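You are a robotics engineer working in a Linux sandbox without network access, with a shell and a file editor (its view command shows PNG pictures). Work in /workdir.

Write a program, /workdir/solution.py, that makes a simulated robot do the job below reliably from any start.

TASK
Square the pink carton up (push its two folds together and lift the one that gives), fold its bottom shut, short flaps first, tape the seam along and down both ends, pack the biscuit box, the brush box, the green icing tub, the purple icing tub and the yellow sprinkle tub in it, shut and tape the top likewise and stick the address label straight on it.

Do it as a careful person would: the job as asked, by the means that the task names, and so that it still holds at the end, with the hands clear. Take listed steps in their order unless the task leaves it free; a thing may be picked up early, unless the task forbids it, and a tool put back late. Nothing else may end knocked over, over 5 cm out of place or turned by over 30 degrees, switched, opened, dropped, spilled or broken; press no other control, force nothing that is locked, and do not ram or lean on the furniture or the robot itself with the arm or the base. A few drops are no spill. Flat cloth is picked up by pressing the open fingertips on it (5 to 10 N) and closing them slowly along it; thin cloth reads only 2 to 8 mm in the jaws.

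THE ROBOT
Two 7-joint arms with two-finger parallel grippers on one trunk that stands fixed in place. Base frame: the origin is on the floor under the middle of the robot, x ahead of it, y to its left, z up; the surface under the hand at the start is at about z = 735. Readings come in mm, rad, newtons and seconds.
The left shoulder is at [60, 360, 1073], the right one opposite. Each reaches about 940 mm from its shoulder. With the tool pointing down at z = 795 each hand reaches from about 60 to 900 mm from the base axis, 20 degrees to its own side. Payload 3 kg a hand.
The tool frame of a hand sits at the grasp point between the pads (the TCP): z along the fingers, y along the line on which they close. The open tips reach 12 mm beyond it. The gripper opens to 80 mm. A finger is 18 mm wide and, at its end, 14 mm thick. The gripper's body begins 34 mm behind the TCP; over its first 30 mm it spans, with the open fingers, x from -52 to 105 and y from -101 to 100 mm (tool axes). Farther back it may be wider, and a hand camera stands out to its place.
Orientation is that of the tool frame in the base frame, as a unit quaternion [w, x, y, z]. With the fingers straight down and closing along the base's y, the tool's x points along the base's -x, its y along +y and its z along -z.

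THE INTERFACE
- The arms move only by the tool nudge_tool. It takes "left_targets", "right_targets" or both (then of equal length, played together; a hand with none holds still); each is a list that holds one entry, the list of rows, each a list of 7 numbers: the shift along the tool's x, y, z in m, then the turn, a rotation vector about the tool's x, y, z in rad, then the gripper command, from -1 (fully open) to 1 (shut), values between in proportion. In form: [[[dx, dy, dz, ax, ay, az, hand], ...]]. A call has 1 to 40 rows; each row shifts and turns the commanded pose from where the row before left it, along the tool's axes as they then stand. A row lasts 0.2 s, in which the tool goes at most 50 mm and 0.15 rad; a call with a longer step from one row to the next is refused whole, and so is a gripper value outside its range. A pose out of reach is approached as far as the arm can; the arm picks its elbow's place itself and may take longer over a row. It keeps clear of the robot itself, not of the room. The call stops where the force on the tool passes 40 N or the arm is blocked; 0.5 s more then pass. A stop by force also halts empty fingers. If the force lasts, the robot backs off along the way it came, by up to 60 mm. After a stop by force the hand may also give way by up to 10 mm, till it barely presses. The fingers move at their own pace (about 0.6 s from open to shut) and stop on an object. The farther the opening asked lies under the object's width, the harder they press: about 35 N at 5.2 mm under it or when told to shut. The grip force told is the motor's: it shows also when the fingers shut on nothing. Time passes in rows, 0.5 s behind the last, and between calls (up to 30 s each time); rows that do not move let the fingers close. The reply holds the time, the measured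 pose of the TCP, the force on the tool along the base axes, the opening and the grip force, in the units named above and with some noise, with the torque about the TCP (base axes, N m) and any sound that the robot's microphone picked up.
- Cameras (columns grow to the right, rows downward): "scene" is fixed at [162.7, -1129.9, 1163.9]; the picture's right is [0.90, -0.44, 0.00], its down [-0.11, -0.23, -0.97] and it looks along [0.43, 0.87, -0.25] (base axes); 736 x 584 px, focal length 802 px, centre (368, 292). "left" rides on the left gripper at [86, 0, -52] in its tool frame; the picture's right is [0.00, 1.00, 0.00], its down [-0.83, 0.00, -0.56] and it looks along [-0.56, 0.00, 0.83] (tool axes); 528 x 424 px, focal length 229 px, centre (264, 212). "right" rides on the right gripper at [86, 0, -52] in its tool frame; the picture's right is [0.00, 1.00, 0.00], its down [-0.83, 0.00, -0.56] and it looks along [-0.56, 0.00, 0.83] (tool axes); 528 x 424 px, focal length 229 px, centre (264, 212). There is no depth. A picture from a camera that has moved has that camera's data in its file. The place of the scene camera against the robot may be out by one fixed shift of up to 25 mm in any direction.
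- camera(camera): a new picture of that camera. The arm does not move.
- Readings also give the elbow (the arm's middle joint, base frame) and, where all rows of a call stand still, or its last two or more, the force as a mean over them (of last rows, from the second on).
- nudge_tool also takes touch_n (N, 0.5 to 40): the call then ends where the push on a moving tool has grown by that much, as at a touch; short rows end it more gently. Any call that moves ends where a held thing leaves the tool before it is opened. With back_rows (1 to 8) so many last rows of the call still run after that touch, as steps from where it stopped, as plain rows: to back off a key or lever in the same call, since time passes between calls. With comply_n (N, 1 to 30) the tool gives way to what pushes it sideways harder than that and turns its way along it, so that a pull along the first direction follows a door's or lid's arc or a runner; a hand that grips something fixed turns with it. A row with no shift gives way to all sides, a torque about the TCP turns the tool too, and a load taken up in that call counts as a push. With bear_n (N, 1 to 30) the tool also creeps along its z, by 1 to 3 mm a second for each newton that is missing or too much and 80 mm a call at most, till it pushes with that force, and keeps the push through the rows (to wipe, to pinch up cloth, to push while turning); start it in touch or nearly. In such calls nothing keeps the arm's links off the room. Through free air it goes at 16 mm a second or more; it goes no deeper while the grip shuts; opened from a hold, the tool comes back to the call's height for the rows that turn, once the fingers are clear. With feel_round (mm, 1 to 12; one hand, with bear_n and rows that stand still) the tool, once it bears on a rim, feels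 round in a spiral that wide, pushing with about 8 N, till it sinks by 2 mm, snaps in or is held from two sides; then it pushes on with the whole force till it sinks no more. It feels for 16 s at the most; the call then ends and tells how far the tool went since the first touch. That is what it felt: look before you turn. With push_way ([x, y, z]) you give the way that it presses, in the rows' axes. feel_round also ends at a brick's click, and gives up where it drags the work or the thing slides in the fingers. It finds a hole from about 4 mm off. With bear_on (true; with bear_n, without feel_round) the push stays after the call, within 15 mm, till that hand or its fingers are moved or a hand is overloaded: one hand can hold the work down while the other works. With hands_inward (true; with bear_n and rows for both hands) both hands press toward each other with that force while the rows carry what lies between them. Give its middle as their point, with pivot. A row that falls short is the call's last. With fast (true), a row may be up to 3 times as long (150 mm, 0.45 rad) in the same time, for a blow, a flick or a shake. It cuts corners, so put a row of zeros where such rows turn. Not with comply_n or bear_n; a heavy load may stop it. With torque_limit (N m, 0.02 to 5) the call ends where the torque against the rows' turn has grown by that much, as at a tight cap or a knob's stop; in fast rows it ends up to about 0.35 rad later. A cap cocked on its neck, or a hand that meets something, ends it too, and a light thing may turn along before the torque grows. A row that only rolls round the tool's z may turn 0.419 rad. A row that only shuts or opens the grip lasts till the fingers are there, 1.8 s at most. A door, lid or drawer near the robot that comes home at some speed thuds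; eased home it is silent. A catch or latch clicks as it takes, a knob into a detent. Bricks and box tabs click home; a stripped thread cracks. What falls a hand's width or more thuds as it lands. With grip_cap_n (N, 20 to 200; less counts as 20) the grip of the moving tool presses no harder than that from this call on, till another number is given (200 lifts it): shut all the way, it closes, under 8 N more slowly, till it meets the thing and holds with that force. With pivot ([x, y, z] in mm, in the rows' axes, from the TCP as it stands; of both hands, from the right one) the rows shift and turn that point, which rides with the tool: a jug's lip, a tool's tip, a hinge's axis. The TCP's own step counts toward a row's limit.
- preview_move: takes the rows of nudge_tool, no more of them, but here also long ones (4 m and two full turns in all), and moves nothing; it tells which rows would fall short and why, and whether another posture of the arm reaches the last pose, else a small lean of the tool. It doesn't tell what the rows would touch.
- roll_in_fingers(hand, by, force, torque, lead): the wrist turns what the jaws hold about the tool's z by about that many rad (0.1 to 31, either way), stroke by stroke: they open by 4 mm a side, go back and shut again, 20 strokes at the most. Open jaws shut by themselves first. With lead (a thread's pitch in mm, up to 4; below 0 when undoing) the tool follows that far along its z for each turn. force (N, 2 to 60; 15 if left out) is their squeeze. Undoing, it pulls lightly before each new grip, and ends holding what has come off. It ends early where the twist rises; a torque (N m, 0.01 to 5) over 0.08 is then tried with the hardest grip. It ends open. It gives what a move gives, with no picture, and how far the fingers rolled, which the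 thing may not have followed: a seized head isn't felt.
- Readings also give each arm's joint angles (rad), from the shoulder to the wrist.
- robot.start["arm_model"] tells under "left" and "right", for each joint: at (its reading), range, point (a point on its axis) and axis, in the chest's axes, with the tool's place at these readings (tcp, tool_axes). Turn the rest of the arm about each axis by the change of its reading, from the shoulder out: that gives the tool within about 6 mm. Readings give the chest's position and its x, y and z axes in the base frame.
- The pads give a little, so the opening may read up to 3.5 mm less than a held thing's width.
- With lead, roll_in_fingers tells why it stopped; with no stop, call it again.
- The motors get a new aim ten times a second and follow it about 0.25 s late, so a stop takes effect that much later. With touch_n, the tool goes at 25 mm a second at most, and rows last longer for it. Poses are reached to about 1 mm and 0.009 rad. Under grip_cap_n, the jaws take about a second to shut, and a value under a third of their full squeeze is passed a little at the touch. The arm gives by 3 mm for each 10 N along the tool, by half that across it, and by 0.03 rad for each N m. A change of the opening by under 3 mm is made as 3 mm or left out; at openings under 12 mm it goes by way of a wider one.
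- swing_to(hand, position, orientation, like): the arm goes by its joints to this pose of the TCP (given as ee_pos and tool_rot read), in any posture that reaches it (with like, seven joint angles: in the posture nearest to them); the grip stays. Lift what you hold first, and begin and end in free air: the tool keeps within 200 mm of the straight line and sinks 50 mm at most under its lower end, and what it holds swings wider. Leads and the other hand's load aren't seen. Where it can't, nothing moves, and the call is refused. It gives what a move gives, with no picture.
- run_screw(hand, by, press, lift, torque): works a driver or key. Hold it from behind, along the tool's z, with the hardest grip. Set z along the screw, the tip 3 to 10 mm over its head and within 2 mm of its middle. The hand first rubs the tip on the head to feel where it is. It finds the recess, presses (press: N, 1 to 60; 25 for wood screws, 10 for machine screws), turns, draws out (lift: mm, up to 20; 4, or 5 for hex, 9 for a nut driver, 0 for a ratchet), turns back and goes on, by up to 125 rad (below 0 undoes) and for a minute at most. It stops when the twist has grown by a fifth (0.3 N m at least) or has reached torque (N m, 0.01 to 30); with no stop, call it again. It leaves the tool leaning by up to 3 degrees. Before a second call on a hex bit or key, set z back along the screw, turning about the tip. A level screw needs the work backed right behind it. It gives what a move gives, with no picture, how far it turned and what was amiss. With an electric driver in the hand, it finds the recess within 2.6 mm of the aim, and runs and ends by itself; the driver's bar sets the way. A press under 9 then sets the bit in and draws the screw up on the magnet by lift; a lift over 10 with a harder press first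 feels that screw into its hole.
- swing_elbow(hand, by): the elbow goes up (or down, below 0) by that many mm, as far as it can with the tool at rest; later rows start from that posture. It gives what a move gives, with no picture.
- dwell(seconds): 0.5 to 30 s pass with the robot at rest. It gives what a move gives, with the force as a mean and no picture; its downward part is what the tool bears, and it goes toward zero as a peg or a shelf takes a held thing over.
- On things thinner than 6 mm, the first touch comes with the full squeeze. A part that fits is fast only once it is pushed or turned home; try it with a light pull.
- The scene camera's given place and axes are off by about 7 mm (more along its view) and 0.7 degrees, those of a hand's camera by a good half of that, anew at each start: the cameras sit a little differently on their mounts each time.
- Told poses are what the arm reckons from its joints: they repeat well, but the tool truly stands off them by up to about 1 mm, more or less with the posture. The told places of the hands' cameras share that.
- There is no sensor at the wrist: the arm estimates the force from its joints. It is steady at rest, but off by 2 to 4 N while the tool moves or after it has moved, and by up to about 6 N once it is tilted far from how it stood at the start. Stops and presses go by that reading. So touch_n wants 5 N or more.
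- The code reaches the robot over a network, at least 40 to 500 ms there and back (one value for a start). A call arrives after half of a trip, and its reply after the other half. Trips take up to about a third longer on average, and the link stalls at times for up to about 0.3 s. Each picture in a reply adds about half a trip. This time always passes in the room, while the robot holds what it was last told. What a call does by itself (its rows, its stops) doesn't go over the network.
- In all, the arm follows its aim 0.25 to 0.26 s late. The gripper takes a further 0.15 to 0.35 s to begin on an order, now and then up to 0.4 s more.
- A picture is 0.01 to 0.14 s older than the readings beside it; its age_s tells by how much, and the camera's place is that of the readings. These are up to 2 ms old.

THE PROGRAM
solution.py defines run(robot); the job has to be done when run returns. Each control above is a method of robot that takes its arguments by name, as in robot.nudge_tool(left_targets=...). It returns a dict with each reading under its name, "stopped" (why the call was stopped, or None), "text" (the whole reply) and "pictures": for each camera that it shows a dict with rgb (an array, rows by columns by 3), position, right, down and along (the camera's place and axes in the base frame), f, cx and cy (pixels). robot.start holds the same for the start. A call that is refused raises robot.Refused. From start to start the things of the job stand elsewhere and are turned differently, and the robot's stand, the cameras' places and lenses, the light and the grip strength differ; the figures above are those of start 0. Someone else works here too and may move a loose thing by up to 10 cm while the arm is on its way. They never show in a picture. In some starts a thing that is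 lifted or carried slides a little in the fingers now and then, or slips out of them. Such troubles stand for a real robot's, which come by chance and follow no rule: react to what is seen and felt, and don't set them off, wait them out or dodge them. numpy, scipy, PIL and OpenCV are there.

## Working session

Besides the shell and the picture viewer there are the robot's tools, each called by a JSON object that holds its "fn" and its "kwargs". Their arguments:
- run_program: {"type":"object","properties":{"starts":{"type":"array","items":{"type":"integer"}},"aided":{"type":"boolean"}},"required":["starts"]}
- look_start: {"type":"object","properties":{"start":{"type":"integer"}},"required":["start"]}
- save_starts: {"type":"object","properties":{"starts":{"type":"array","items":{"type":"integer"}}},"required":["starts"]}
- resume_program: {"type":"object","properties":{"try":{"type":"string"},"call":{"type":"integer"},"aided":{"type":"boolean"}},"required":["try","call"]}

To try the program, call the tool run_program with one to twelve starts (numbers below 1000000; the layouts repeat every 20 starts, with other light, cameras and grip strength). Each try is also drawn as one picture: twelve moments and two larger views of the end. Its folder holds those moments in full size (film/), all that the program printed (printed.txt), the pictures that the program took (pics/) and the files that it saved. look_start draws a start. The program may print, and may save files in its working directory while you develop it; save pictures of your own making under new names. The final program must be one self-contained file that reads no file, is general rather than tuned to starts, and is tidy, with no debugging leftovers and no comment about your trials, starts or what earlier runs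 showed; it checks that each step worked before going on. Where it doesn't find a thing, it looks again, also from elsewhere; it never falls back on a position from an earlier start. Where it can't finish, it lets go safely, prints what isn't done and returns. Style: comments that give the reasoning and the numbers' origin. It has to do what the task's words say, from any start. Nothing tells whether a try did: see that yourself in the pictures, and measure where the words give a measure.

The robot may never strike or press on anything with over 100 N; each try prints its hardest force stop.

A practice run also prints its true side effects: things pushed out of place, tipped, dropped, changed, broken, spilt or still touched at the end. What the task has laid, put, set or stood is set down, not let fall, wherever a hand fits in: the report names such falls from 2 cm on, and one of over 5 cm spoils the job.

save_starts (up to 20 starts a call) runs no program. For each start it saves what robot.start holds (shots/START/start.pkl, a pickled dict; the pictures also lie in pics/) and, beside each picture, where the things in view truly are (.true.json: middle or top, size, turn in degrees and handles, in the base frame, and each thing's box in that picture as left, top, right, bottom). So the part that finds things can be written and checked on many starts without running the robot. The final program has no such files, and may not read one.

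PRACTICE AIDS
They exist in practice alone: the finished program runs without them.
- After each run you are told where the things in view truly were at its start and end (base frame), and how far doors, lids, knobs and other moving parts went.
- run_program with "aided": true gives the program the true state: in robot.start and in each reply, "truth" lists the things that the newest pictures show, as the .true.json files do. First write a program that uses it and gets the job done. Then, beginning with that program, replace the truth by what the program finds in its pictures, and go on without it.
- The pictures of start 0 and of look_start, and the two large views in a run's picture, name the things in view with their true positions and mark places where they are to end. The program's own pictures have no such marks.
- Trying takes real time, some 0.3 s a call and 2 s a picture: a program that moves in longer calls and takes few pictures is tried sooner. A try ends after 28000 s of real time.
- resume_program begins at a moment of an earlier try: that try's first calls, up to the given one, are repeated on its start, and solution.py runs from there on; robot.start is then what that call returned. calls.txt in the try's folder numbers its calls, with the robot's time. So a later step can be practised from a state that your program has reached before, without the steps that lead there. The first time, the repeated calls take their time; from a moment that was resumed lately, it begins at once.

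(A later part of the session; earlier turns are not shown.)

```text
Not done: taping the bottom, turning the carton over, opening its top out, packing the green icing tub, packing the purple icing tub, packing the yellow sprinkle tub, packing the biscuit box, packing the brush box, folding the top shut, taping the top, sticking the label on. [#196 t=374]
While clearing the hands: the arms find no way to their places. [#198 t=378]

start 108: the program ran to its end; ended at 669 s after 310 calls; force stops 0; side effects: none; picture: runs/075_start108/film.png
truly, at the start (base frame, mm): pink carton middle [482.0, 47.0, 737.0], turned -64.0 degrees; biscuit box middle [813.0, 81.0, 752.0], turned 113.0 degrees; pink carton inside top [441.0, 27.0, 813.0], turned -64.0 degrees; brush box middle [711.0, 24.0, 745.0], turned -96.0 degrees; green icing tub middle [657.0, -261.0, 753.0], turned -125.0 degrees; purple icing tub middle [635.0, 215.0, 753.0], turned 71.0 degrees; yellow sprinkle tub middle [439.0, 226.0, 753.0], turned 100.0 degrees; address label middle [726.0, 233.0, 810.0], turned -98.0 degrees; pink carton right bottom flap middle [483.0, -152.0, 739.0], turned to -0.0 degrees (shut 90.0, open 0.0); pink carton back bottom flap middle [466.0, -127.0, 746.0], turned to 0.0 degrees (shut 90.0, open 0.0); pink carton right wall middle [560.0, -116.0, 739.0], turned to 2.0 degrees (shut 90.0, open 0.0); pink carton back wall middle [547.0, -89.0, 746.0], turned to 178.0 degrees (shut 90.0, open 0.0); pink carton right top flap middle [636.0, -79.0, 739.0], turned to -0.0 degrees (shut 90.0, open 0.0); pink carton back top flap middle [627.0, -50.0, 746.0], turned to 0.0 degrees (shut 90.0, open 0.0); red tape gun middle [562.0, -398.0, 764.0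], turned 9.0 degrees; pink carton left top flap middle [545.0, 110.0, 743.0], turned to 0.0 degrees (shut 90.0, open 0.0)
truly, at the end (base frame, mm): pink carton middle [519.0, -29.0, 787.0], turned -90.0 degrees; biscuit box middle [813.0, 81.0, 752.0], turned 113.0 degrees; pink carton inside top [442.0, -30.0, 743.0], turned -90.0 degrees; brush box middle [711.0, 24.0, 745.0], turned -96.0 degrees; green icing tub middle [477.0, -53.0, 759.0], turned -81.0 degrees; purple icing tub middle [614.0, 188.0, 753.0], turned 111.0 degrees; yellow sprinkle tub middle [439.0, 226.0, 753.0], turned 100.0 degrees; address label middle [726.0, 233.0, 810.0], turned -98.0 degrees; pink carton right top flap middle [444.0, -175.0, 846.0], turned to -71.8 degrees (shut 90.0, open 0.0); pink carton left top flap middle [440.0, 111.0, 846.0], turned to -72.7 degrees (shut 90.0, open 0.0); pink carton right wall middle [442.0, -139.0, 787.0], turned to 88.1 degrees (shut 90.0, open 0.0); red tape gun middle [562.0, -397.0, 764.0], turned 9.0 degrees; pink carton front top flap middle [555.0, -29.0, 851.0], turned to -70.5 degrees (shut 90.0, open 0.0); pink carton left wall middle [441.0, 75.0, 787.0], turned to 88.1 degrees (shut 90.0, open 0.0); pink carton back top flap middle [329.0, -35.0, 849.0], turned to -72.8 degrees (shut 90.0, open 0.0); pink carton right bottom flap middle [441.0, -101.0, 741.0], turned to 89.9 degrees (shut 90.0, open 0.0)
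truly, parts that move: pink carton right bottom flap turns from 90 (shut) to 0 (open) degrees: -0 at the start, -0 to 151.4 on the way, 89.9 at the end; pink carton back bottom flap turns from 90 (shut) to 0 (open) degrees: 0 at the start, -99.7 to 90.4 on the way, 90.1 at the end; pink carton right wall turns from 90 (shut) to 0 (open) degrees: 2 at the start, 2 to 135 on the way, 88.1 at the end; pink carton back wall turns from 90 (shut) to 0 (open) degrees: 178 at the start, 45 to 178 on the way, 91.9 at the end; pink carton right top flap turns from 90 (shut) to 0 (open) degrees: -0 at the start, -124.1 to -0 on the way, -71.8 at the end; pink carton back top flap turns from 90 (shut) to 0 (open) degrees: 0 at the start, -125.7 to 1.3 on the way, -72.8 at the end; pink carton left top flap turns from 90 (shut) to 0 (open) degrees: 0 at the start, -125.5 to 0 on the way, -72.7 at the end; pink carton front bottom flap turns from 90 (shut) to 0 (open) degrees: 0 at the start, -101 to 90.4 on the way, 90.2 at the end
While packing the purple icing tub: stopped in row 5 (left hand): the held thing left the tool; the commanded pose is now the measured one. [#282 t=616]
While packing the purple icing tub: the purple icing tub has slipped out of the hand. [#284 t=623]
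While packing the purple icing tub: stopped (left hand): the held thing left the tool; the commanded pose is now the measured one. [#300 t=657]
While packing the purple icing tub: the purple icing tub has slipped out of the hand. [#302 t=662]
Not done: packing the purple icing tub, packing the yellow sprinkle tub, packing the biscuit box, packing the brush box, folding the top shut, taping the top, sticking the label on. [#302 t=662]

start 110: the program ran to its end; ended at 301 s after 180 calls; force stops 0; side effects: none; picture: runs/075_start110/film.png
truly, at the start (base frame, mm): pink carton middle [496.0, 6.0, 737.0], turned -77.0 degrees; biscuit box middle [721.0, 78.0, 752.0], turned 157.0 degrees; pink carton inside top [452.0, -4.0, 813.0], turned -77.0 degrees; brush box middle [739.0, -78.0, 745.0], turned -86.0 degrees; green icing tub middle [715.0, -246.0, 753.0], turned -58.0 degrees; purple icing tub middle [460.0, 202.0, 753.0], turned -175.0 degrees; yellow sprinkle tub middle [556.0, 318.0, 753.0], turned 103.0 degrees; address label middle [662.0, 273.0, 810.0], turned -82.0 degrees; label feeder middle [688.0, 276.0, 772.0], turned -82.0 degrees; pink carton back top flap middle [617.0, -119.0, 746.0], turned to 0.0 degrees (shut 90.0, open 0.0); pink carton right top flap middle [620.0, -149.0, 739.0], turned to -0.0 degrees (shut 90.0, open 0.0); pink carton back wall middle [530.0, -139.0, 746.0], turned to 178.0 degrees (shut 90.0, open 0.0); pink carton left wall middle [489.0, 36.0, 743.0], turned to 2.0 degrees (shut 90.0, open 0.0); pink carton right wall middle [537.0, -169.0, 739.0], turned to 2.0 degrees (shut 90.0, open 0.0); pink carton left top flap middle [571.0, 55.0, 743.0], turned to 0.0 degrees (shut 90.0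, open 0.0); carton leaflet middle [888.0, -248.0, 868.0], turned -91.0 degrees
truly, at the end (base frame, mm): pink carton middle [432.0, -2.0, 861.0], turned -91.0 degrees; biscuit box middle [721.0, 78.0, 752.0], turned 157.0 degrees; brush box middle [739.0, -78.0, 745.0], turned -86.0 degrees; green icing tub middle [715.0, -246.0, 753.0], turned -58.0 degrees; purple icing tub middle [460.0, 202.0, 753.0], turned -175.0 degrees; yellow sprinkle tub middle [556.0, 318.0, 753.0], turned 103.0 degrees; address label middle [662.0, 273.0, 810.0], turned -82.0 degrees; pink carton right bottom flap middle [509.0, -74.0, 908.0], turned to 90.0 degrees (shut 90.0, open 0.0); pink carton left bottom flap middle [509.0, 63.0, 908.0], turned to 90.5 degrees (shut 90.0, open 0.0); pink carton right wall middle [507.0, -112.0, 861.0], turned to 88.5 degrees (shut 90.0, open 0.0); pink carton left wall middle [511.0, 102.0, 861.0], turned to 88.5 degrees (shut 90.0, open 0.0); pink carton front bottom flap middle [458.0, -3.0, 940.0], turned to 42.1 degrees (shut 90.0, open 0.0); pink carton back bottom flap middle [560.0, -8.0, 941.0], turned to 41.9 degrees (shut 90.0, open 0.0); red tape gun middle [378.0, -403.0, 762.0], turned 70.0 degrees; pink carton right top flap middle [507.0, -112.0, 777.0], turned to 0.6 degrees (shut 90.0, open 0.0); pink carton left top flap middle [511.0, 102.0, 777.0], turned to 0.0 degrees (shut 90.0, open 0.0)
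truly, parts that move: pink carton back top flap turns from 90 (shut) to 0 (open) degrees: 0 at the start, 0 to 0.7 on the way, 0.6 at the end; pink carton right top flap turns from 90 (shut) to 0 (open) degrees: -0 at the start, -0 to 0.6 on the way, 0.6 at the end; pink carton back wall turns from 90 (shut) to 0 (open) degrees: 178 at the start, 45 to 178 on the way, 91.5 at the end; pink carton left wall turns from 90 (shut) to 0 (open) degrees: 2 at the start, 2 to 135 on the way, 88.5 at the end; pink carton right wall turns from 90 (shut) to 0 (open) degrees: 2 at the start, 2 to 135 on the way, 88.5 at the end; pink carton left top flap turns from 90 (shut) to 0 (open) degrees: 0 at the start, 0 to 0 on the way, 0 at the end; pink carton back bottom flap turns from 90 (shut) to 0 (open) degrees: 0 at the start, -99.4 to 83.6 on the way, 41.9 at the end; pink carton right bottom flap turns from 90 (shut) to 0 (open) degrees: -0 at the start, -0 to 150.2 on the way, 90 at the end
While taping the bottom: stopped (right hand): the held thing left the tool; the commanded pose is now the measured one. [#117 t=216]
While taping the bottom: the tape gun has slipped out of the hand. [#120 t=223]
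While taping the bottom: the tape gun is not seen. [#145 t=258]
While taping the bottom: the tape gun is not seen. [#170 t=295]
Not done: taping the bottom, turning the carton over, opening its top out, packing the green icing tub, packing the purple icing tub, packing the yellow sprinkle tub, packing the biscuit box, packing the brush box, folding the top shut, taping the top, sticking the label on. [#171 t=298]

start 112: the program ran to its end; ended at 536 s after 304 calls; force stops 0; side effects: none; picture: runs/075_start112/film.png
truly, at the start (base frame, mm): pink carton middle [548.0, 71.0, 737.0], turned -80.0 degrees; biscuit box middle [745.0, 45.0, 752.0], turned -90.0 degrees; pink carton inside top [504.0, 63.0, 813.0], turned -80.0 degrees; brush box middle [736.0, -158.0, 745.0], turned -98.0 degrees; green icing tub middle [635.0, -241.0, 753.0], turned -98.0 degrees; purple icing tub middle [546.0, 243.0, 753.0], turned 167.0 degrees; yellow sprinkle tub middle [845.0, 29.0, 753.0], turned 88.0 degrees; address label middle [770.0, 216.0, 810.0], turned -86.0 degrees; pink carton right bottom flap middle [494.0, -121.0, 739.0], turned to -0.0 degrees (shut 90.0, open 0.0); pink carton back bottom flap middle [486.0, -92.0, 746.0], turned to 0.0 degrees (shut 90.0, open 0.0); pink carton back wall middle [573.0, -77.0, 746.0], turned to 178.0 degrees (shut 90.0, open 0.0); pink carton right wall middle [578.0, -107.0, 739.0], turned to 2.0 degrees (shut 90.0, open 0.0); pink carton right top flap middle [662.0, -93.0, 739.0], turned to -0.0 degrees (shut 90.0, open 0.0); pink carton back top flap middle [661.0, -62.0, 746.0], turned to 0.0 degrees (shut 90.0, open 0.0); red tape gun middle [578.0, -401.0, 764.0], turned 10.0 degrees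; pink carton left wall middle [543.0, 100.0, 743.0], turned to 2.0 degrees (shut 90.0, open 0.0)
truly, at the end (base frame, mm): pink carton middle [589.0, -35.0, 787.0], turned -91.0 degrees; biscuit box middle [745.0, 45.0, 752.0], turned -90.0 degrees; pink carton inside top [512.0, -33.0, 743.0], turned -91.0 degrees; brush box middle [736.0, -158.0, 745.0], turned -98.0 degrees; green icing tub middle [548.0, -60.0, 760.0], turned 158.0 degrees; purple icing tub middle [478.0, -58.0, 759.0], turned 44.0 degrees; yellow sprinkle tub middle [845.0, 29.0, 753.0], turned 88.0 degrees; address label middle [770.0, 216.0, 810.0], turned -86.0 degrees; pink carton right top flap middle [510.0, -178.0, 846.0], turned to -71.2 degrees (shut 90.0, open 0.0); pink carton left top flap middle [514.0, 108.0, 846.0], turned to -71.5 degrees (shut 90.0, open 0.0); pink carton right wall middle [510.0, -142.0, 787.0], turned to 88.3 degrees (shut 90.0, open 0.0); pink carton back top flap middle [399.0, -35.0, 850.0], turned to -71.1 degrees (shut 90.0, open 0.0); red tape gun middle [581.0, -401.0, 764.0], turned 10.0 degrees; pink carton front top flap middle [625.0, -35.0, 851.0], turned to -69.8 degrees (shut 90.0, open 0.0); pink carton left wall middle [514.0, 72.0, 787.0], turned to 88.3 degrees (shut 90.0, open 0.0); pink carton back wall middle [435.0, -36.0, 787.0], turned to 91.7 degrees (shut 90.0, open 0.0)
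truly, parts that move: pink carton right bottom flap turns from 90 (shut) to 0 (open) degrees: -0 at the start, -0 to 152.5 on the way, 89.9 at the end; pink carton back bottom flap turns from 90 (shut) to 0 (open) degrees: 0 at the start, -99.5 to 90.4 on the way, 90.1 at the end; pink carton back wall turns from 90 (shut) to 0 (open) degrees: 178 at the start, 45 to 178 on the way, 91.7 at the end; pink carton right wall turns from 90 (shut) to 0 (open) degrees: 2 at the start, 2 to 135 on the way, 88.3 at the end; pink carton right top flap turns from 90 (shut) to 0 (open) degrees: -0 at the start, -124 to -0 on the way, -71.2 at the end; pink carton back top flap turns from 90 (shut) to 0 (open) degrees: 0 at the start, -124.1 to 1.4 on the way, -71.1 at the end; pink carton left wall turns from 90 (shut) to 0 (open) degrees: 2 at the start, 2 to 135 on the way, 88.3 at the end; pink carton front bottom flap turns from 90 (shut) to 0 (open) degrees: 0 at the start, -101 to 90.4 on the way, 90.2 at the end
While packing the yellow sprinkle tub: the yellow sprinkle tub is out of reach. [#281 t=516]
While packing the yellow sprinkle tub: the yellow sprinkle tub is out of reach. [#290 t=527]
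While packing the yellow sprinkle tub: the yellow sprinkle tub is out of reach. [#295 t=533]
While packing the yellow sprinkle tub: the yellow sprinkle tub is out of reach. [#298 t=533]
Not done: packing the yellow sprinkle tub, packing the biscuit box, packing the brush box, folding the top shut, taping the top, sticking the label on. [#298 t=533]

start 113: the program ran to its end; ended at 338 s after 242 calls; force stops 0; side effects: parcel gun is still touched; picture: runs/075_start113/film.png
truly, at the start (base frame, mm): pink carton middle [526.0, -19.0, 737.0], turned -106.0 degrees; biscuit box middle [769.0, 68.0, 752.0], turned 90.0 degrees; pink carton inside top [483.0, -6.0, 813.0], turned -106.0 degrees; brush box middle [716.0, -93.0, 745.0], turned -103.0 degrees; green icing tub middle [666.0, -256.0, 753.0], turned -68.0 degrees; purple icing tub middle [544.0, 392.0, 753.0], turned -146.0 degrees; yellow sprinkle tub middle [416.0, 156.0, 753.0], turned 120.0 degrees; address label middle [711.0, 234.0, 810.0], turned -64.0 degrees; pink carton back top flap middle [570.0, -187.0, 746.0], turned to 0.0 degrees (shut 90.0, open 0.0); pink carton back wall middle [485.0, -163.0, 746.0], turned to 178.0 degrees (shut 90.0, open 0.0); pink carton right top flap middle [558.0, -215.0, 739.0], turned to -0.0 degrees (shut 90.0, open 0.0); pink carton right wall middle [477.0, -192.0, 739.0], turned to 2.0 degrees (shut 90.0, open 0.0); pink carton front top flap middle [611.0, -43.0, 737.0], turned to 0.0 degrees (shut 90.0, open 0.0); pink carton back bottom flap middle [399.0, -139.0, 746.0], turned to 0.0 degrees (shut 90.0, open 0.0); pink carton left top flap middle [616.0, -13.0, 743.0], turned to 0.0 degrees (shut 90.0, open 0.0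); pink carton left wall middle [534.0, 10.0, 743.0], turned to 2.0 degrees (shut 90.0, open 0.0)
truly, at the end (base frame, mm): pink carton middle [429.0, 93.0, 861.0], turned -91.0 degrees; biscuit box middle [769.0, 68.0, 752.0], turned 90.0 degrees; pink carton inside top [506.0, 91.0, 906.0], turned -91.0 degrees; brush box middle [716.0, -93.0, 745.0], turned -103.0 degrees; green icing tub middle [666.0, -256.0, 753.0], turned -68.0 degrees; yellow sprinkle tub middle [404.0, 177.0, 753.0], turned 144.0 degrees; address label middle [711.0, 234.0, 810.0], turned -64.0 degrees; red tape gun middle [513.0, 285.0, 1120.0], turned -97.0 degrees; pink carton left bottom flap middle [505.0, 157.0, 908.0], turned to 91.1 degrees (shut 90.0, open 0.0); pink carton left wall middle [508.0, 195.0, 861.0], turned to 87.4 degrees (shut 90.0, open 0.0); pink carton front bottom flap middle [442.0, 93.0, 948.0], turned to 20.5 degrees (shut 90.0, open 0.0); pink carton back bottom flap middle [553.0, 84.0, 937.0], turned to 49.4 degrees (shut 90.0, open 0.0); pink carton back wall middle [582.0, 84.0, 861.0], turned to 92.6 degrees (shut 90.0, open 0.0); pink carton left top flap middle [508.0, 195.0, 777.0], turned to -0.0 degrees (shut 90.0, open 0.0); pink carton right bottom flap middle [506.0, 19.0, 907.0], turned to 91.5 degrees (shut 90.0, open 0.0); label feeder middle [734.0, 245.0, 772.0], turned -64.0 degrees
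truly, parts that move: pink carton back top flap turns from 90 (shut) to 0 (open) degrees: 0 at the start, 0 to 4.9 on the way, 1.2 at the end; pink carton back wall turns from 90 (shut) to 0 (open) degrees: 178 at the start, 45 to 178 on the way, 92.6 at the end; pink carton right top flap turns from 90 (shut) to 0 (open) degrees: -0 at the start, -0 to -0 on the way, -0 at the end; pink carton right wall turns from 90 (shut) to 0 (open) degrees: 2 at the start, 2 to 135 on the way, 87.4 at the end; pink carton front top flap turns from 90 (shut) to 0 (open) degrees: 0 at the start, -2.3 to 4.5 on the way, 0.7 at the end; pink carton back bottom flap turns from 90 (shut) to 0 (open) degrees: 0 at the start, -100.3 to 90.4 on the way, 49.4 at the end; pink carton left top flap turns from 90 (shut) to 0 (open) degrees: 0 at the start, 0 to 0 on the way, -0 at the end; pink carton left wall turns from 90 (shut) to 0 (open) degrees: 2 at the start, 2 to 135 on the way, 87.4 at the end
While folding the bottom shut: a long flap jams on a short one. [#88 t=165]
While taping the bottom: a pose was out of reach. [#179 t=321]
While taping the bottom: the arms find no way to their places. [#186 t=334]
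While taping the bottom: the arms find no way to their places. [#186 t=334]
While taping the bottom: the arms find no way to their places. [#186 t=334]
Not done: taping the bottom, turning the carton over, opening its top out, packing the green icing tub, packing the purple icing tub, packing the yellow sprinkle tub, packing the biscuit box, packing the brush box, folding the top shut, taping the top, sticking the label on. [#186 t=334]
While clearing the hands: the arms find no way to their places. [#186 t=334]

start 114: the program ran to its end; ended at 1080 s after 615 calls; force stops 0; side effects: none; picture: runs/075_start114/film.png
truly, at the start (base frame, mm): pink carton middle [415.0, 15.0, 737.0], turned -90.0 degrees; biscuit box middle [661.0, 51.0, 752.0], turned 150.0 degrees; pink carton inside top [370.0, 15.0, 813.0], turned -90.0 degrees; brush box middle [590.0, -120.0, 745.0], turned -90.0 degrees; green icing tub middle [623.0, -237.0, 753.0], turned -70.0 degrees; purple icing tub middle [318.0, 321.0, 753.0], turned -89.0 degrees; yellow sprinkle tub middle [319.0, 161.0, 753.0], turned 170.0 degrees; address label middle [530.0, 245.0, 810.0], turned -90.0 degrees; label feeder middle [556.0, 245.0, 772.0], turned -90.0 degrees; carton leaflet middle [769.0, -245.0, 868.0], turned -90.0 degrees; pink carton back top flap middle [504.0, -135.0, 746.0], turned to 0.0 degrees (shut 90.0, open 0.0); pink carton right top flap middle [500.0, -165.0, 739.0], turned to -0.0 degrees (shut 90.0, open 0.0); pink carton back wall middle [415.0, -135.0, 746.0], turned to 178.0 degrees (shut 90.0, open 0.0); pink carton left top flap middle [500.0, 45.0, 743.0], turned to 0.0 degrees (shut 90.0, open 0.0); pink carton right wall middle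 [415.0, -165.0, 739.0], turned to 2.0 degrees (shut 90.0, open 0.0); pink carton left wall middle [415.0, 45.0, 743.0], turned to 2.0 degrees (shut 90.0, open 0.0)
truly, at the end (base frame, mm): pink carton middle [525.0, -75.0, 787.0], turned -92.0 degrees; address label middle [482.0, -68.0, 840.0], turned 178.0 degrees; pink carton right top flap middle [444.0, -143.0, 832.0], turned to 92.6 degrees (shut 90.0, open 0.0); pink carton right wall middle [444.0, -181.0, 787.0], turned to 88.2 degrees (shut 90.0, open 0.0); pink carton front top flap middle [487.0, -73.0, 838.0], turned to 90.4 degrees (shut 90.0, open 0.0); label feeder middle [556.0, 245.0, 772.0], turned -90.0 degrees; pink carton back top flap middle [409.0, -75.0, 838.0], turned to 90.1 degrees (shut 90.0, open 0.0); red tape gun middle [452.0, -388.0, 764.0], turned 10.0 degrees; pink carton left top flap middle [452.0, -5.0, 831.0], turned to 94.2 degrees (shut 90.0, open 0.0); carton leaflet middle [769.0, -245.0, 868.0], turned -90.0 degrees; pink carton back wall middle [371.0, -73.0, 787.0], turned to 91.8 degrees (shut 90.0, open 0.0); pink carton left wall middle [452.0, 33.0, 787.0], turned to 88.1 degrees (shut 90.0, open 0.0)
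truly, parts that move: pink carton back top flap turns from 90 (shut) to 0 (open) degrees: 0 at the start, -123.5 to 90.4 on the way, 90.1 at the end; pink carton right top flap turns from 90 (shut) to 0 (open) degrees: -0 at the start, -124.7 to 153.9 on the way, 92.6 at the end; pink carton back wall turns from 90 (shut) to 0 (open) degrees: 178 at the start, 45 to 178 on the way, 91.8 at the end; pink carton left top flap turns from 90 (shut) to 0 (open) degrees: 0 at the start, -124.5 to 156.6 on the way, 94.2 at the end; pink carton right wall turns from 90 (shut) to 0 (open) degrees: 2 at the start, 2 to 135 on the way, 88.2 at the end; pink carton left wall turns from 90 (shut) to 0 (open) degrees: 2 at the start, 2 to 135 on the way, 88.1 at the end; pink carton front top flap turns from 90 (shut) to 0 (open) degrees: 0 at the start, -122.6 to 90.5 on the way, 90.4 at the end; pink carton right bottom flap turns from 90 (shut) to 0 (open) degrees: -0 at the start, -0 to 152.8 on the way, 89.7 at the end
While turning the carton over: stopped in row 4 (left hand): the arm was blocked (hand on something outside); the commanded pose is now the measured one. [#201 t=398]
While packing the yellow sprinkle tub: the yellow sprinkle tub is not seen in the carton. [#310 t=577]
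label at [ 2.7 31.3 -0.4] [#607 t=1080]
The carton is packed, taped and labelled. [#607 t=1080]

start 116: the program ran to its end; ended at 1243 s after 630 calls; force stops 0; side effects: none; picture: runs/075_start116/film.png
truly, at the start (base frame, mm): pink carton middle [503.0, 76.0, 737.0], turned -100.0 degrees; biscuit box middle [702.0, 145.0, 752.0], turned 80.0 degrees; pink carton inside top [459.0, 84.0, 813.0], turned -100.0 degrees; brush box middle [689.0, -50.0, 745.0], turned -99.0 degrees; green icing tub middle [655.0, -196.0, 753.0], turned -29.0 degrees; purple icing tub middle [492.0, 252.0, 753.0], turned 63.0 degrees; yellow sprinkle tub middle [506.0, 416.0, 753.0], turned -74.0 degrees; address label middle [665.0, 294.0, 810.0], turned -102.0 degrees; pink carton right top flap middle [556.0, -116.0, 739.0], turned to -0.0 degrees (shut 90.0, open 0.0); pink carton back top flap middle [565.0, -87.0, 746.0], turned to 0.0 degrees (shut 90.0, open 0.0); pink carton right wall middle [472.0, -102.0, 739.0], turned to 2.0 degrees (shut 90.0, open 0.0); pink carton back wall middle [477.0, -72.0, 746.0], turned to 178.0 degrees (shut 90.0, open 0.0); red tape gun middle [482.0, -340.0, 764.0], turned 10.0 degrees; pink carton right bottom flap middle [388.0, -87.0, 739.0], turned to -0.0 degrees (shut 90.0, open 0.0); pink carton back bottom flap middle [390.0, -56.0, 746.0], turned to 0.0 degrees (shut 90.0, open 0.0); pink carton front top flap middle [591.0, 60.0, 737.0], turned to 0.0 degrees (shut 90.0, open 0.0)
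truly, at the end (base frame, mm): pink carton middle [514.0, 2.0, 787.0], turned -93.0 degrees; address label middle [474.0, 7.0, 840.0], turned 177.0 degrees; red tape gun middle [468.0, -345.0, 764.0], turned 11.0 degrees; pink carton left top flap middle [443.0, 72.0, 831.0], turned to 94.8 degrees (shut 90.0, open 0.0); pink carton right top flap middle [432.0, -65.0, 831.0], turned to 94.1 degrees (shut 90.0, open 0.0); pink carton left wall middle [443.0, 110.0, 787.0], turned to 87.6 degrees (shut 90.0, open 0.0); pink carton right wall middle [431.0, -103.0, 787.0], turned to 87.6 degrees (shut 90.0, open 0.0); pink carton front top flap middle [476.0, 4.0, 838.0], turned to 90.4 degrees (shut 90.0, open 0.0); label feeder middle [690.0, 289.0, 772.0], turned -102.0 degrees; pink carton back top flap middle [399.0, 3.0, 838.0], turned to 90.1 degrees (shut 90.0, open 0.0)
truly, parts that move: pink carton right top flap turns from 90 (shut) to 0 (open) degrees: -0 at the start, -125.1 to 156.3 on the way, 94.1 at the end; pink carton back top flap turns from 90 (shut) to 0 (open) degrees: 0 at the start, -123.6 to 90.5 on the way, 90.1 at the end; pink carton right wall turns from 90 (shut) to 0 (open) degrees: 2 at the start, 2 to 135 on the way, 87.6 at the end; pink carton back wall turns from 90 (shut) to 0 (open) degrees: 178 at the start, 45 to 178 on the way, 92.4 at the end; pink carton right bottom flap turns from 90 (shut) to 0 (open) degrees: -0 at the start, -0 to 154 on the way, 89.7 at the end; pink carton back bottom flap turns from 90 (shut) to 0 (open) degrees: 0 at the start, -100.4 to 90.4 on the way, 90 at the end; pink carton front top flap turns from 90 (shut) to 0 (open) degrees: 0 at the start, -121.7 to 90.4 on the way, 90.4 at the end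; pink carton left bottom flap turns from 90 (shut) to 0 (open) degrees: 0 at the start, 0 to 150.9 on the way, 89.7 at the end
While packing the purple icing tub: stopped in row 6 (right hand): the held thing left the tool; the commanded pose is now the measured one. [#268 t=570]
While packing the purple icing tub: the purple icing tub has slipped out of the hand. [#270 t=575]
While taping the top: the arms find no way to their places. [#452 t=923]
label at [ 9.  34.  -1.1] [#611 t=1242]
The carton is packed, taped and labelled. [#611 t=1242]

start 117: the program ran to its end; ended at 960 s after 453 calls; force stops 0; side effects: kit biscuits was dropped, not set down; biscuit box was let fall 14 cm into its place; picture: runs/075_start117/film.png
truly, at the start (base frame, mm): pink carton middle [644.0, 42.0, 737.0], turned -99.0 degrees; biscuit box middle [807.0, 80.0, 752.0], turned -101.0 degrees; pink carton inside top [600.0, 49.0, 813.0], turned -99.0 degrees; brush box middle [802.0, -70.0, 745.0], turned -102.0 degrees; green icing tub middle [792.0, -231.0, 753.0], turned -81.0 degrees; purple icing tub middle [619.0, 227.0, 753.0], turned 41.0 degrees; yellow sprinkle tub middle [536.0, 241.0, 753.0], turned 32.0 degrees; address label middle [748.0, 239.0, 810.0], turned -72.0 degrees; pink carton back bottom flap middle [533.0, -93.0, 746.0], turned to 0.0 degrees (shut 90.0, open 0.0); pink carton back wall middle [621.0, -106.0, 746.0], turned to 178.0 degrees (shut 90.0, open 0.0); pink carton right bottom flap middle [533.0, -123.0, 739.0], turned to -0.0 degrees (shut 90.0, open 0.0); pink carton right wall middle [616.0, -136.0, 739.0], turned to 2.0 degrees (shut 90.0, open 0.0); pink carton back top flap middle [709.0, -120.0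, 746.0], turned to 0.0 degrees (shut 90.0, open 0.0); pink carton right top flap middle [700.0, -149.0, 739.0], turned to -0.0 degrees (shut 90.0, open 0.0); pink carton front bottom flap middle [556.0, 55.0, 737.0], turned to 0.0 degrees (shut 90.0, open 0.0); pink carton left bottom flap middle [564.0, 85.0, 743.0], turned to 0.0 degrees (shut 90.0, open 0.0)
truly, at the end (base frame, mm): pink carton middle [649.0, -140.0, 787.0], turned -92.0 degrees; biscuit box middle [807.0, 82.0, 752.0], turned -102.0 degrees; pink carton inside top [572.0, -137.0, 743.0], turned -92.0 degrees; brush box middle [802.0, -70.0, 745.0], turned -102.0 degrees; green icing tub middle [606.0, -165.0, 760.0], turned -22.0 degrees; purple icing tub middle [532.0, -165.0, 760.0], turned 53.0 degrees; yellow sprinkle tub middle [574.0, -113.0, 760.0], turned -149.0 degrees; address label middle [748.0, 239.0, 810.0], turned -72.0 degrees; pink carton right top flap middle [568.0, -282.0, 846.0], turned to -71.7 degrees (shut 90.0, open 0.0); pink carton back top flap middle [459.0, -137.0, 850.0], turned to -71.4 degrees (shut 90.0, open 0.0); pink carton right wall middle [568.0, -246.0, 787.0], turned to 88.1 degrees (shut 90.0, open 0.0); pink carton front top flap middle [685.0, -141.0, 851.0], turned to -70.4 degrees (shut 90.0, open 0.0); pink carton back wall middle [495.0, -138.0, 787.0], turned to 91.9 degrees (shut 90.0, open 0.0); pink carton right bottom flap middle [568.0, -207.0, 741.0], turned to 89.9 degrees (shut 90.0, open 0.0); pink carton left top flap middle [576.0, 4.0, 846.0], turned to -71.9 degrees (shut 90.0, open 0.0); pink carton back bottom flap middle [533.0, -140.0, 737.0], turned to 90.1 degrees (shut 90.0, open 0.0)
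truly, parts that move: pink carton back bottom flap turns from 90 (shut) to 0 (open) degrees: 0 at the start, -100.3 to 90.4 on the way, 90.1 at the end; pink carton back wall turns from 90 (shut) to 0 (open) degrees: 178 at the start, 45 to 178 on the way, 91.9 at the end; pink carton right bottom flap turns from 90 (shut) to 0 (open) degrees: -0 at the start, -0 to 150.8 on the way, 89.9 at the end; pink carton right wall turns from 90 (shut) to 0 (open) degrees: 2 at the start, 2 to 135 on the way, 88.1 at the end; pink carton back top flap turns from 90 (shut) to 0 (open) degrees: 0 at the start, -123.3 to 1.3 on the way, -71.4 at the end; pink carton right top flap turns from 90 (shut) to 0 (open) degrees: -0 at the start, -123.6 to -0 on the way, -71.7 at the end; pink carton front bottom flap turns from 90 (shut) to 0 (open) degrees: 0 at the start, -100.8 to 90.4 on the way, 90.2 at the end; pink carton left bottom flap turns from 90 (shut) to 0 (open) degrees: 0 at the start, 0 to 153.5 on the way, 89.9 at the end
While packing the purple icing tub: stopped (left hand): the held thing left the tool; the commanded pose is now the measured one. [#314 t=686]
While packing the purple icing tub: the purple icing tub has slipped out of the hand. [#316 t=691]
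While packing the purple icing tub: the purple icing tub has been moved. [#343 t=740]
While packing the biscuit box: stopped in row 9 (left hand): the held thing left the tool; the commanded pose is now the measured one. [#428 t=905]
While packing the biscuit box: the biscuit box has slipped out of the hand. [#430 t=910]
While packing the biscuit box: stopped in row 7 (left hand): the held thing left the tool; the commanded pose is now the measured one. [#449 t=948]
While packing the biscuit box: the biscuit box has slipped out of the hand. [#451 t=953]
Not done: packing the biscuit box, packing the brush box, folding the top shut, taping the top, sticking the label on. [#451 t=953]

start 111: the program ran to its end; ended at 799 s after 545 calls; force stops 4, the hardest at 43 N; side effects: none; picture: runs/075_start111/film.png
truly, at the start (base frame, mm): pink carton middle [644.0, 20.0, 737.0], turned -98.0 degrees; biscuit box middle [847.0, 70.0, 752.0], turned -22.0 degrees; pink carton inside top [600.0, 26.0, 813.0], turned -98.0 degrees; brush box middle [799.0, -85.0, 745.0], turned -105.0 degrees; green icing tub middle [801.0, -210.0, 753.0], turned -62.0 degrees; purple icing tub middle [530.0, 242.0, 753.0], turned 12.0 degrees; yellow sprinkle tub middle [503.0, 333.0, 753.0], turned 116.0 degrees; address label middle [695.0, 291.0, 810.0], turned -97.0 degrees; pink carton back bottom flap middle [534.0, -116.0, 746.0], turned to 0.0 degrees (shut 90.0, open 0.0); pink carton left bottom flap middle [565.0, 62.0, 743.0], turned to 0.0 degrees (shut 90.0, open 0.0); pink carton right bottom flap middle [534.0, -146.0, 739.0], turned to -0.0 degrees (shut 90.0, open 0.0); pink carton back wall middle [622.0, -129.0, 746.0], turned to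 178.0 degrees (shut 90.0, open 0.0); label feeder middle [721.0, 287.0, 772.0], turned -97.0 degrees; pink carton front bottom flap middle [556.0, 33.0, 737.0], turned to 0.0 degrees (shut 90.0, open 0.0); pink carton right wall middle [618.0, -159.0, 739.0], turned to 2.0 degrees (shut 90.0, open 0.0); pink carton left wall middle [649.0, 49.0, 743.0], turned to 2.0 degrees (shut 90.0, open 0.0)
truly, at the end (base frame, mm): pink carton middle [496.0, -41.0, 861.0], turned -91.0 degrees; biscuit box middle [847.0, 70.0, 752.0], turned -22.0 degrees; pink carton inside top [573.0, -41.0, 906.0], turned -91.0 degrees; brush box middle [799.0, -85.0, 745.0], turned -105.0 degrees; green icing tub middle [801.0, -210.0, 753.0], turned -62.0 degrees; purple icing tub middle [530.0, 242.0, 753.0], turned 12.0 degrees; yellow sprinkle tub middle [503.0, 333.0, 753.0], turned 116.0 degrees; address label middle [695.0, 291.0, 810.0], turned -97.0 degrees; pink carton right bottom flap middle [573.0, -113.0, 907.0], turned to 91.2 degrees (shut 90.0, open 0.0); pink carton right wall middle [572.0, -151.0, 861.0], turned to 87.5 degrees (shut 90.0, open 0.0); pink carton front bottom flap middle [534.0, -41.0, 912.0], turned to 90.4 degrees (shut 90.0, open 0.0); pink carton back bottom flap middle [611.0, -48.0, 912.0], turned to 90.3 degrees (shut 90.0, open 0.0); pink carton left bottom flap middle [572.0, 24.0, 908.0], turned to 90.8 degrees (shut 90.0, open 0.0); pink carton left wall middle [574.0, 62.0, 861.0], turned to 87.5 degrees (shut 90.0, open 0.0); pink carton right top flap middle [571.0, -151.0, 777.0], turned to -0.0 degrees (shut 90.0, open 0.0); pink carton back wall middle [649.0, -48.0, 861.0], turned to 92.5 degrees (shut 90.0, open 0.0)
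truly, parts that move: pink carton back bottom flap turns from 90 (shut) to 0 (open) degrees: 0 at the start, -101 to 90.4 on the way, 90.3 at the end; pink carton left bottom flap turns from 90 (shut) to 0 (open) degrees: 0 at the start, 0 to 151.2 on the way, 90.8 at the end; pink carton right bottom flap turns from 90 (shut) to 0 (open) degrees: -0 at the start, -0 to 152.1 on the way, 91.2 at the end; pink carton back wall turns from 90 (shut) to 0 (open) degrees: 178 at the start, 45 to 178 on the way, 92.5 at the end; pink carton front bottom flap turns from 90 (shut) to 0 (open) degrees: 0 at the start, -100.9 to 90.4 on the way, 90.4 at the end; pink carton right wall turns from 90 (shut) to 0 (open) degrees: 2 at the start, 2 to 135 on the way, 87.5 at the end; pink carton left wall turns from 90 (shut) to 0 (open) degrees: 2 at the start, 2 to 135 on the way, 87.5 at the end; pink carton back top flap turns from 90 (shut) to 0 (open) degrees: 0 at the start, -0.3 to 1 on the way, 0.5 at the end
While taping the bottom: the arms find no way to their places. [#206 t=340]
While taping the bottom: the arms find no way to their places. [#296 t=484]
While taping the bottom: the arms find no way to their places. [#384 t=625]
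While taping the bottom: the arms find no way to their places. [#474 t=768]
Not done: taping the bottom, turning the carton over, opening its top out, packing the green icing tub, packing the purple icing tub, packing the yellow sprinkle tub, packing the biscuit box, packing the brush box, folding the top shut, taping the top, sticking the label on. [#479 t=774]

start 115: the program ran to its end; ended at 113 s after 86 calls; force stops 0; side effects: none; picture: runs/075_start115/film.png
truly, at the start (base frame, mm): pink carton middle [465.0, 27.0, 737.0], turned -71.0 degrees; biscuit box middle [791.0, 139.0, 752.0], turned -87.0 degrees; pink carton inside top [423.0, 12.0, 813.0], turned -71.0 degrees; brush box middle [687.0, -148.0, 745.0], turned -91.0 degrees; green icing tub middle [700.0, 18.0, 753.0], turned -162.0 degrees; purple icing tub middle [416.0, 316.0, 753.0], turned 66.0 degrees; yellow sprinkle tub middle [632.0, 316.0, 753.0], turned 151.0 degrees; address label middle [619.0, 203.0, 810.0], turned -93.0 degrees; label feeder middle [645.0, 201.0, 772.0], turned -93.0 degrees; pink carton back wall middle [515.0, -115.0, 746.0], turned to 178.0 degrees (shut 90.0, open 0.0); pink carton right wall middle [525.0, -143.0, 739.0], turned to 2.0 degrees (shut 90.0, open 0.0); pink carton back top flap middle [599.0, -85.0, 746.0], turned to 0.0 degrees (shut 90.0, open 0.0); pink carton right top flap middle [605.0, -115.0, 739.0], turned to -0.0 degrees (shut 90.0, open 0.0); pink carton back bottom flap middle [431.0, -144.0, 746.0], turned to 0.0 degrees (shut 90.0, open 0.0); pink carton right bottom flap middle [444.0, -171.0, 739.0], turned to -0.0 degrees (shut 90.0, open 0.0); pink carton left top flap middle [536.0, 83.0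, 743.0], turned to 0.0 degrees (shut 90.0, open 0.0)
truly, at the end (base frame, mm): pink carton middle [465.0, 27.0, 737.0], turned -71.0 degrees; biscuit box middle [791.0, 139.0, 752.0], turned -87.0 degrees; pink carton inside top [423.0, 12.0, 813.0], turned -71.0 degrees; brush box middle [687.0, -148.0, 745.0], turned -91.0 degrees; green icing tub middle [700.0, 18.0, 753.0], turned -162.0 degrees; purple icing tub middle [416.0, 316.0, 753.0], turned 66.0 degrees; yellow sprinkle tub middle [632.0, 316.0, 753.0], turned 151.0 degrees; address label middle [619.0, 203.0, 810.0], turned -93.0 degrees; red tape gun middle [551.0, -381.0, 764.0], turned 3.0 degrees; label feeder middle [645.0, 201.0, 772.0], turned -93.0 degrees; pink carton right bottom flap middle [444.0, -171.0, 739.0], turned to -0.0 degrees (shut 90.0, open 0.0); pink carton back bottom flap middle [431.0, -144.0, 746.0], turned to 0.0 degrees (shut 90.0, open 0.0); pink carton right wall middle [525.0, -143.0, 739.0], turned to 2.0 degrees (shut 90.0, open 0.0); pink carton back wall middle [515.0, -115.0, 746.0], turned to 178.0 degrees (shut 90.0, open 0.0)
truly, parts that move: pink carton back wall turns from 90 (shut) to 0 (open) degrees: 178 at the start, 178 to 178 on the way, 178 at the end; pink carton right wall turns from 90 (shut) to 0 (open) degrees: 2 at the start, 2 to 2 on the way, 2 at the end; pink carton back top flap turns from 90 (shut) to 0 (open) degrees: 0 at the start, 0 to 0 on the way, 0 at the end; pink carton right top flap turns from 90 (shut) to 0 (open) degrees: -0 at the start, -0 to -0 on the way, -0 at the end; pink carton back bottom flap turns from 90 (shut) to 0 (open) degrees: 0 at the start, 0 to 0 on the way, 0 at the end; pink carton right bottom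 flap turns from 90 (shut) to 0 (open) degrees: -0 at the start, -0 to -0 on the way, -0 at the end; pink carton left top flap turns from 90 (shut) to 0 (open) degrees: 0 at the start, 0 to 0 on the way, 0 at the end; pink carton front top flap turns from 90 (shut) to 0 (open) degrees: 0 at the start, 0 to 0 on the way, 0 at the end
While finding the things: not found: yellow sprinkle tub. [#21 t=27]
While finding the things: not found: yellow sprinkle tub. [#42 t=54]
While finding the things: not found: yellow sprinkle tub. [#63 t=81]
While finding the things: not found: yellow sprinkle tub. [#84 t=108]
Not done: finding the things, squaring the carton up, standing it bottom up, folding the bottom shut, taping the bottom, turning the carton over, opening its top out, packing the green icing tub, packing the purple icing tub, packing the yellow sprinkle tub, packing the biscuit box, packing the brush box, folding the top shut, taping the top, sticking the label on. [#84 t=108]
```

```bash
cd /workdir; cat dev/tr.sh; ls runs/075_start108; for s in 108 116 117; do echo "######## $s"; grep -n -B7 -A3 "held thing left" runs/075_start$s/log.txt | grep -v "PRINT" | cut -c1-200; done
```

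```text
#!/bin/bash
# tr.sh run before after [width]
grep -v "heard: rip" /workdir/runs/$1/log.txt | grep -n -B${2:-6} -A${3:-0} "^PRINT While" | cut -d- -f2- | cut -c1-${4:-170}
calls.txt
film
film.png
log.txt
looks.jsonl
pics
printed.txt
solution.py
######## 108
266-   #276 find purple icing tub [635. 214.  -1.] 1.00/38 err [-0.3 -0.9 -0. ] 
267-#277 608s close_in<fetch L[635 213 817] F[ 3  1 -1] w66.0
268-   #278 find purple icing tub [635. 215.  -1.] 0.64/28 0.61/27 err [-0.3 -0.3 -0. ] 
269-#279 610s fetch<pack L[635 213 817] F[ 3  1 -2] w66.0
270-#280 613s fetch<pack L[634 214 772] F[ 1  0 -1] w66.0
271-#281 615s jaws<take L[634 214 772] F[ 1  0 -1] w47.1
272-#282 616s fetch<pack L[634 214 872] F[ 2  0 -2] w33.8
273:   >> stopped in row 5 (left hand): the held thing left the tool; the commanded pose is now the measured one
275-#283 620s withdraw< L[ 635  215 1066] F[ 2  0 -2] w0.0
276-#284 623s jaws<let_go L[ 635  215 1066] F[ 2  0 -2] w65.3
--
292-   #295 find purple icing tub [633. 226.   0.] 0.64/28 0.64/28 err [-0.5  0.3 -0. ] 
293-#296 646s fetch<pack L[634 224 816] F[2 0 0] w65.3
294-#297 649s fetch<pack L[634 225 772] F[1 0 0] w65.3
295-#298 652s jaws<take L[634 225 772] F[1 0 0] w47.3
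296-#299 654s fetch<pack L[ 633  226 1012] F[ 2  1 -2] w47.3
297-#300 657s ready<stow L[ 613  181 1005] F[ 1  1 -1] w0.0
298-   >> heard: thud
299:   >> stopped (left hand): the held thing left the tool; the commanded pose is now the measured one
301-#301 659s withdraw< L[ 614  183 1066] F[ 2  2 -3] w0.0
302-#302 662s jaws<let_go L[ 614  183 1066] F[ 2  2 -3] w65.3
######## 116
255-   #262 find purple icing tub [494. 254.   3.] 1.00/38 err [ 2.1  1.7 -0. ] 
256-#263 562s close_in<fetch R[494 254 818] F[ 0 -2 -1] w65.9
257-   #264 find purple icing tub [493. 253.   4.] 0.66/29 0.66/29 err [ 1.1  1.5 -0. ] 
258-#265 563s fetch<pack R[493 252 817] F[ 1 -1 -1] w65.9
259-#266 566s fetch<pack R[493 253 773] F[ 1 -1 -1] w65.9
260-#267 568s jaws<take R[494 253 772] F[ 1 -1 -1] w46.9
261-#268 570s fetch<pack R[493 254 902] F[ 0 -2 -2] w36.9
262:   >> stopped in row 6 (right hand): the held thing left the tool; the commanded pose is now the measured one
264-#269 573s withdraw< R[ 494  254 1066] F[ 1 -1 -1] w0.0
265-#270 575s jaws<let_go R[ 493  254 1066] F[ 1 -2 -1] w65.7
######## 117
281-   #309 find purple icing tub [618. 228.   1.] 0.68/30 0.68/30 err [-0.6  0.6 -0. ] 
282-#310 674s fetch<pack L[619 228 817] F[-1  0 -1] w65.8
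283-#311 677s fetch<pack L[618 228 772] F[ 0 -2  0] w65.8
284-#312 680s jaws<take L[618 228 772] F[ 0 -2  0] w46.4
285-#313 683s fetch<pack L[ 618  227 1013] F[-1 -3 -2] w46.4
286-#314 686s ready<stow L[ 623  134 1004] F[-1 -3 -1] w0.0
287-   >> heard: thud
288:   >> stopped (left hand): the held thing left the tool; the commanded pose is now the measured one
290-#315 688s withdraw< L[ 622  136 1067] F[-1 -1  0] w0.0
291-#316 691s jaws<let_go L[ 622  136 1067] F[-1 -1  0] w66.5
--
397-#423 895s close_in<fetch L[807  82 813] F[-2 -1  0] w70.2
398-   #424 find biscuit box [807.  81.  79.] 0.86/89 err [0.1 0.9 0. ] 
399-#425 897s fetch<pack L[808  80 813] F[-1  0  1] w70.2
400-#426 900s fetch<pack L[807  81 768] F[-2  0 -1] w70.2
401-#427 902s jaws<take L[808  81 768] F[-2  0 -1] w50.9
402-#428 905s fetch<pack L[807  81 967] F[ 0 -2 -2] w0.0
403-   >> heard: thud
404:   >> stopped in row 9 (left hand): the held thing left the tool; the commanded pose is now the measured one
406-#429 907s withdraw< L[ 806   82 1038] F[-2 -1  0] w0.0
407-   >> left hand out of reach, approached as far as the arm can: row 6 (row 6: the arm is stretched; short by 15.0 mm and 0.0 rad)
408-#430 910s jaws<let_go L[ 806   82 1038] F[-2 -1  0] w70.3
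--
425-#444 939s close_in<fetch L[807  84 812] F[-2  0  0] w70.3
426-   #445 find biscuit box [808.  83.  77.] 0.87/90 err [-0.2  1.4  0.4] 
427-#446 940s fetch<pack L[807  84 813] F[-1  1  0] w70.3
428-#447 943s fetch<pack L[807  84 767] F[ 0  1 -1] w70.3
429-#448 946s jaws<take L[807  84 767] F[ 0  1 -2] w50.9
430-#449 948s fetch<pack L[807  84 919] F[-2 -2  1] w0.0
431-   >> heard: thud
432:   >> stopped in row 7 (left hand): the held thing left the tool; the commanded pose is now the measured one
434-#450 950s withdraw< L[ 806   84 1029] F[-2  0 -1] w0.0
435-   >> left hand out of reach, approached as far as the arm can: row 8 (row 8: the arm is stretched; short by 8.0 mm and 0.0 rad)
436-#451 953s jaws<let_go L[ 806   84 1030] F[-2  0 -1] w69.8
```

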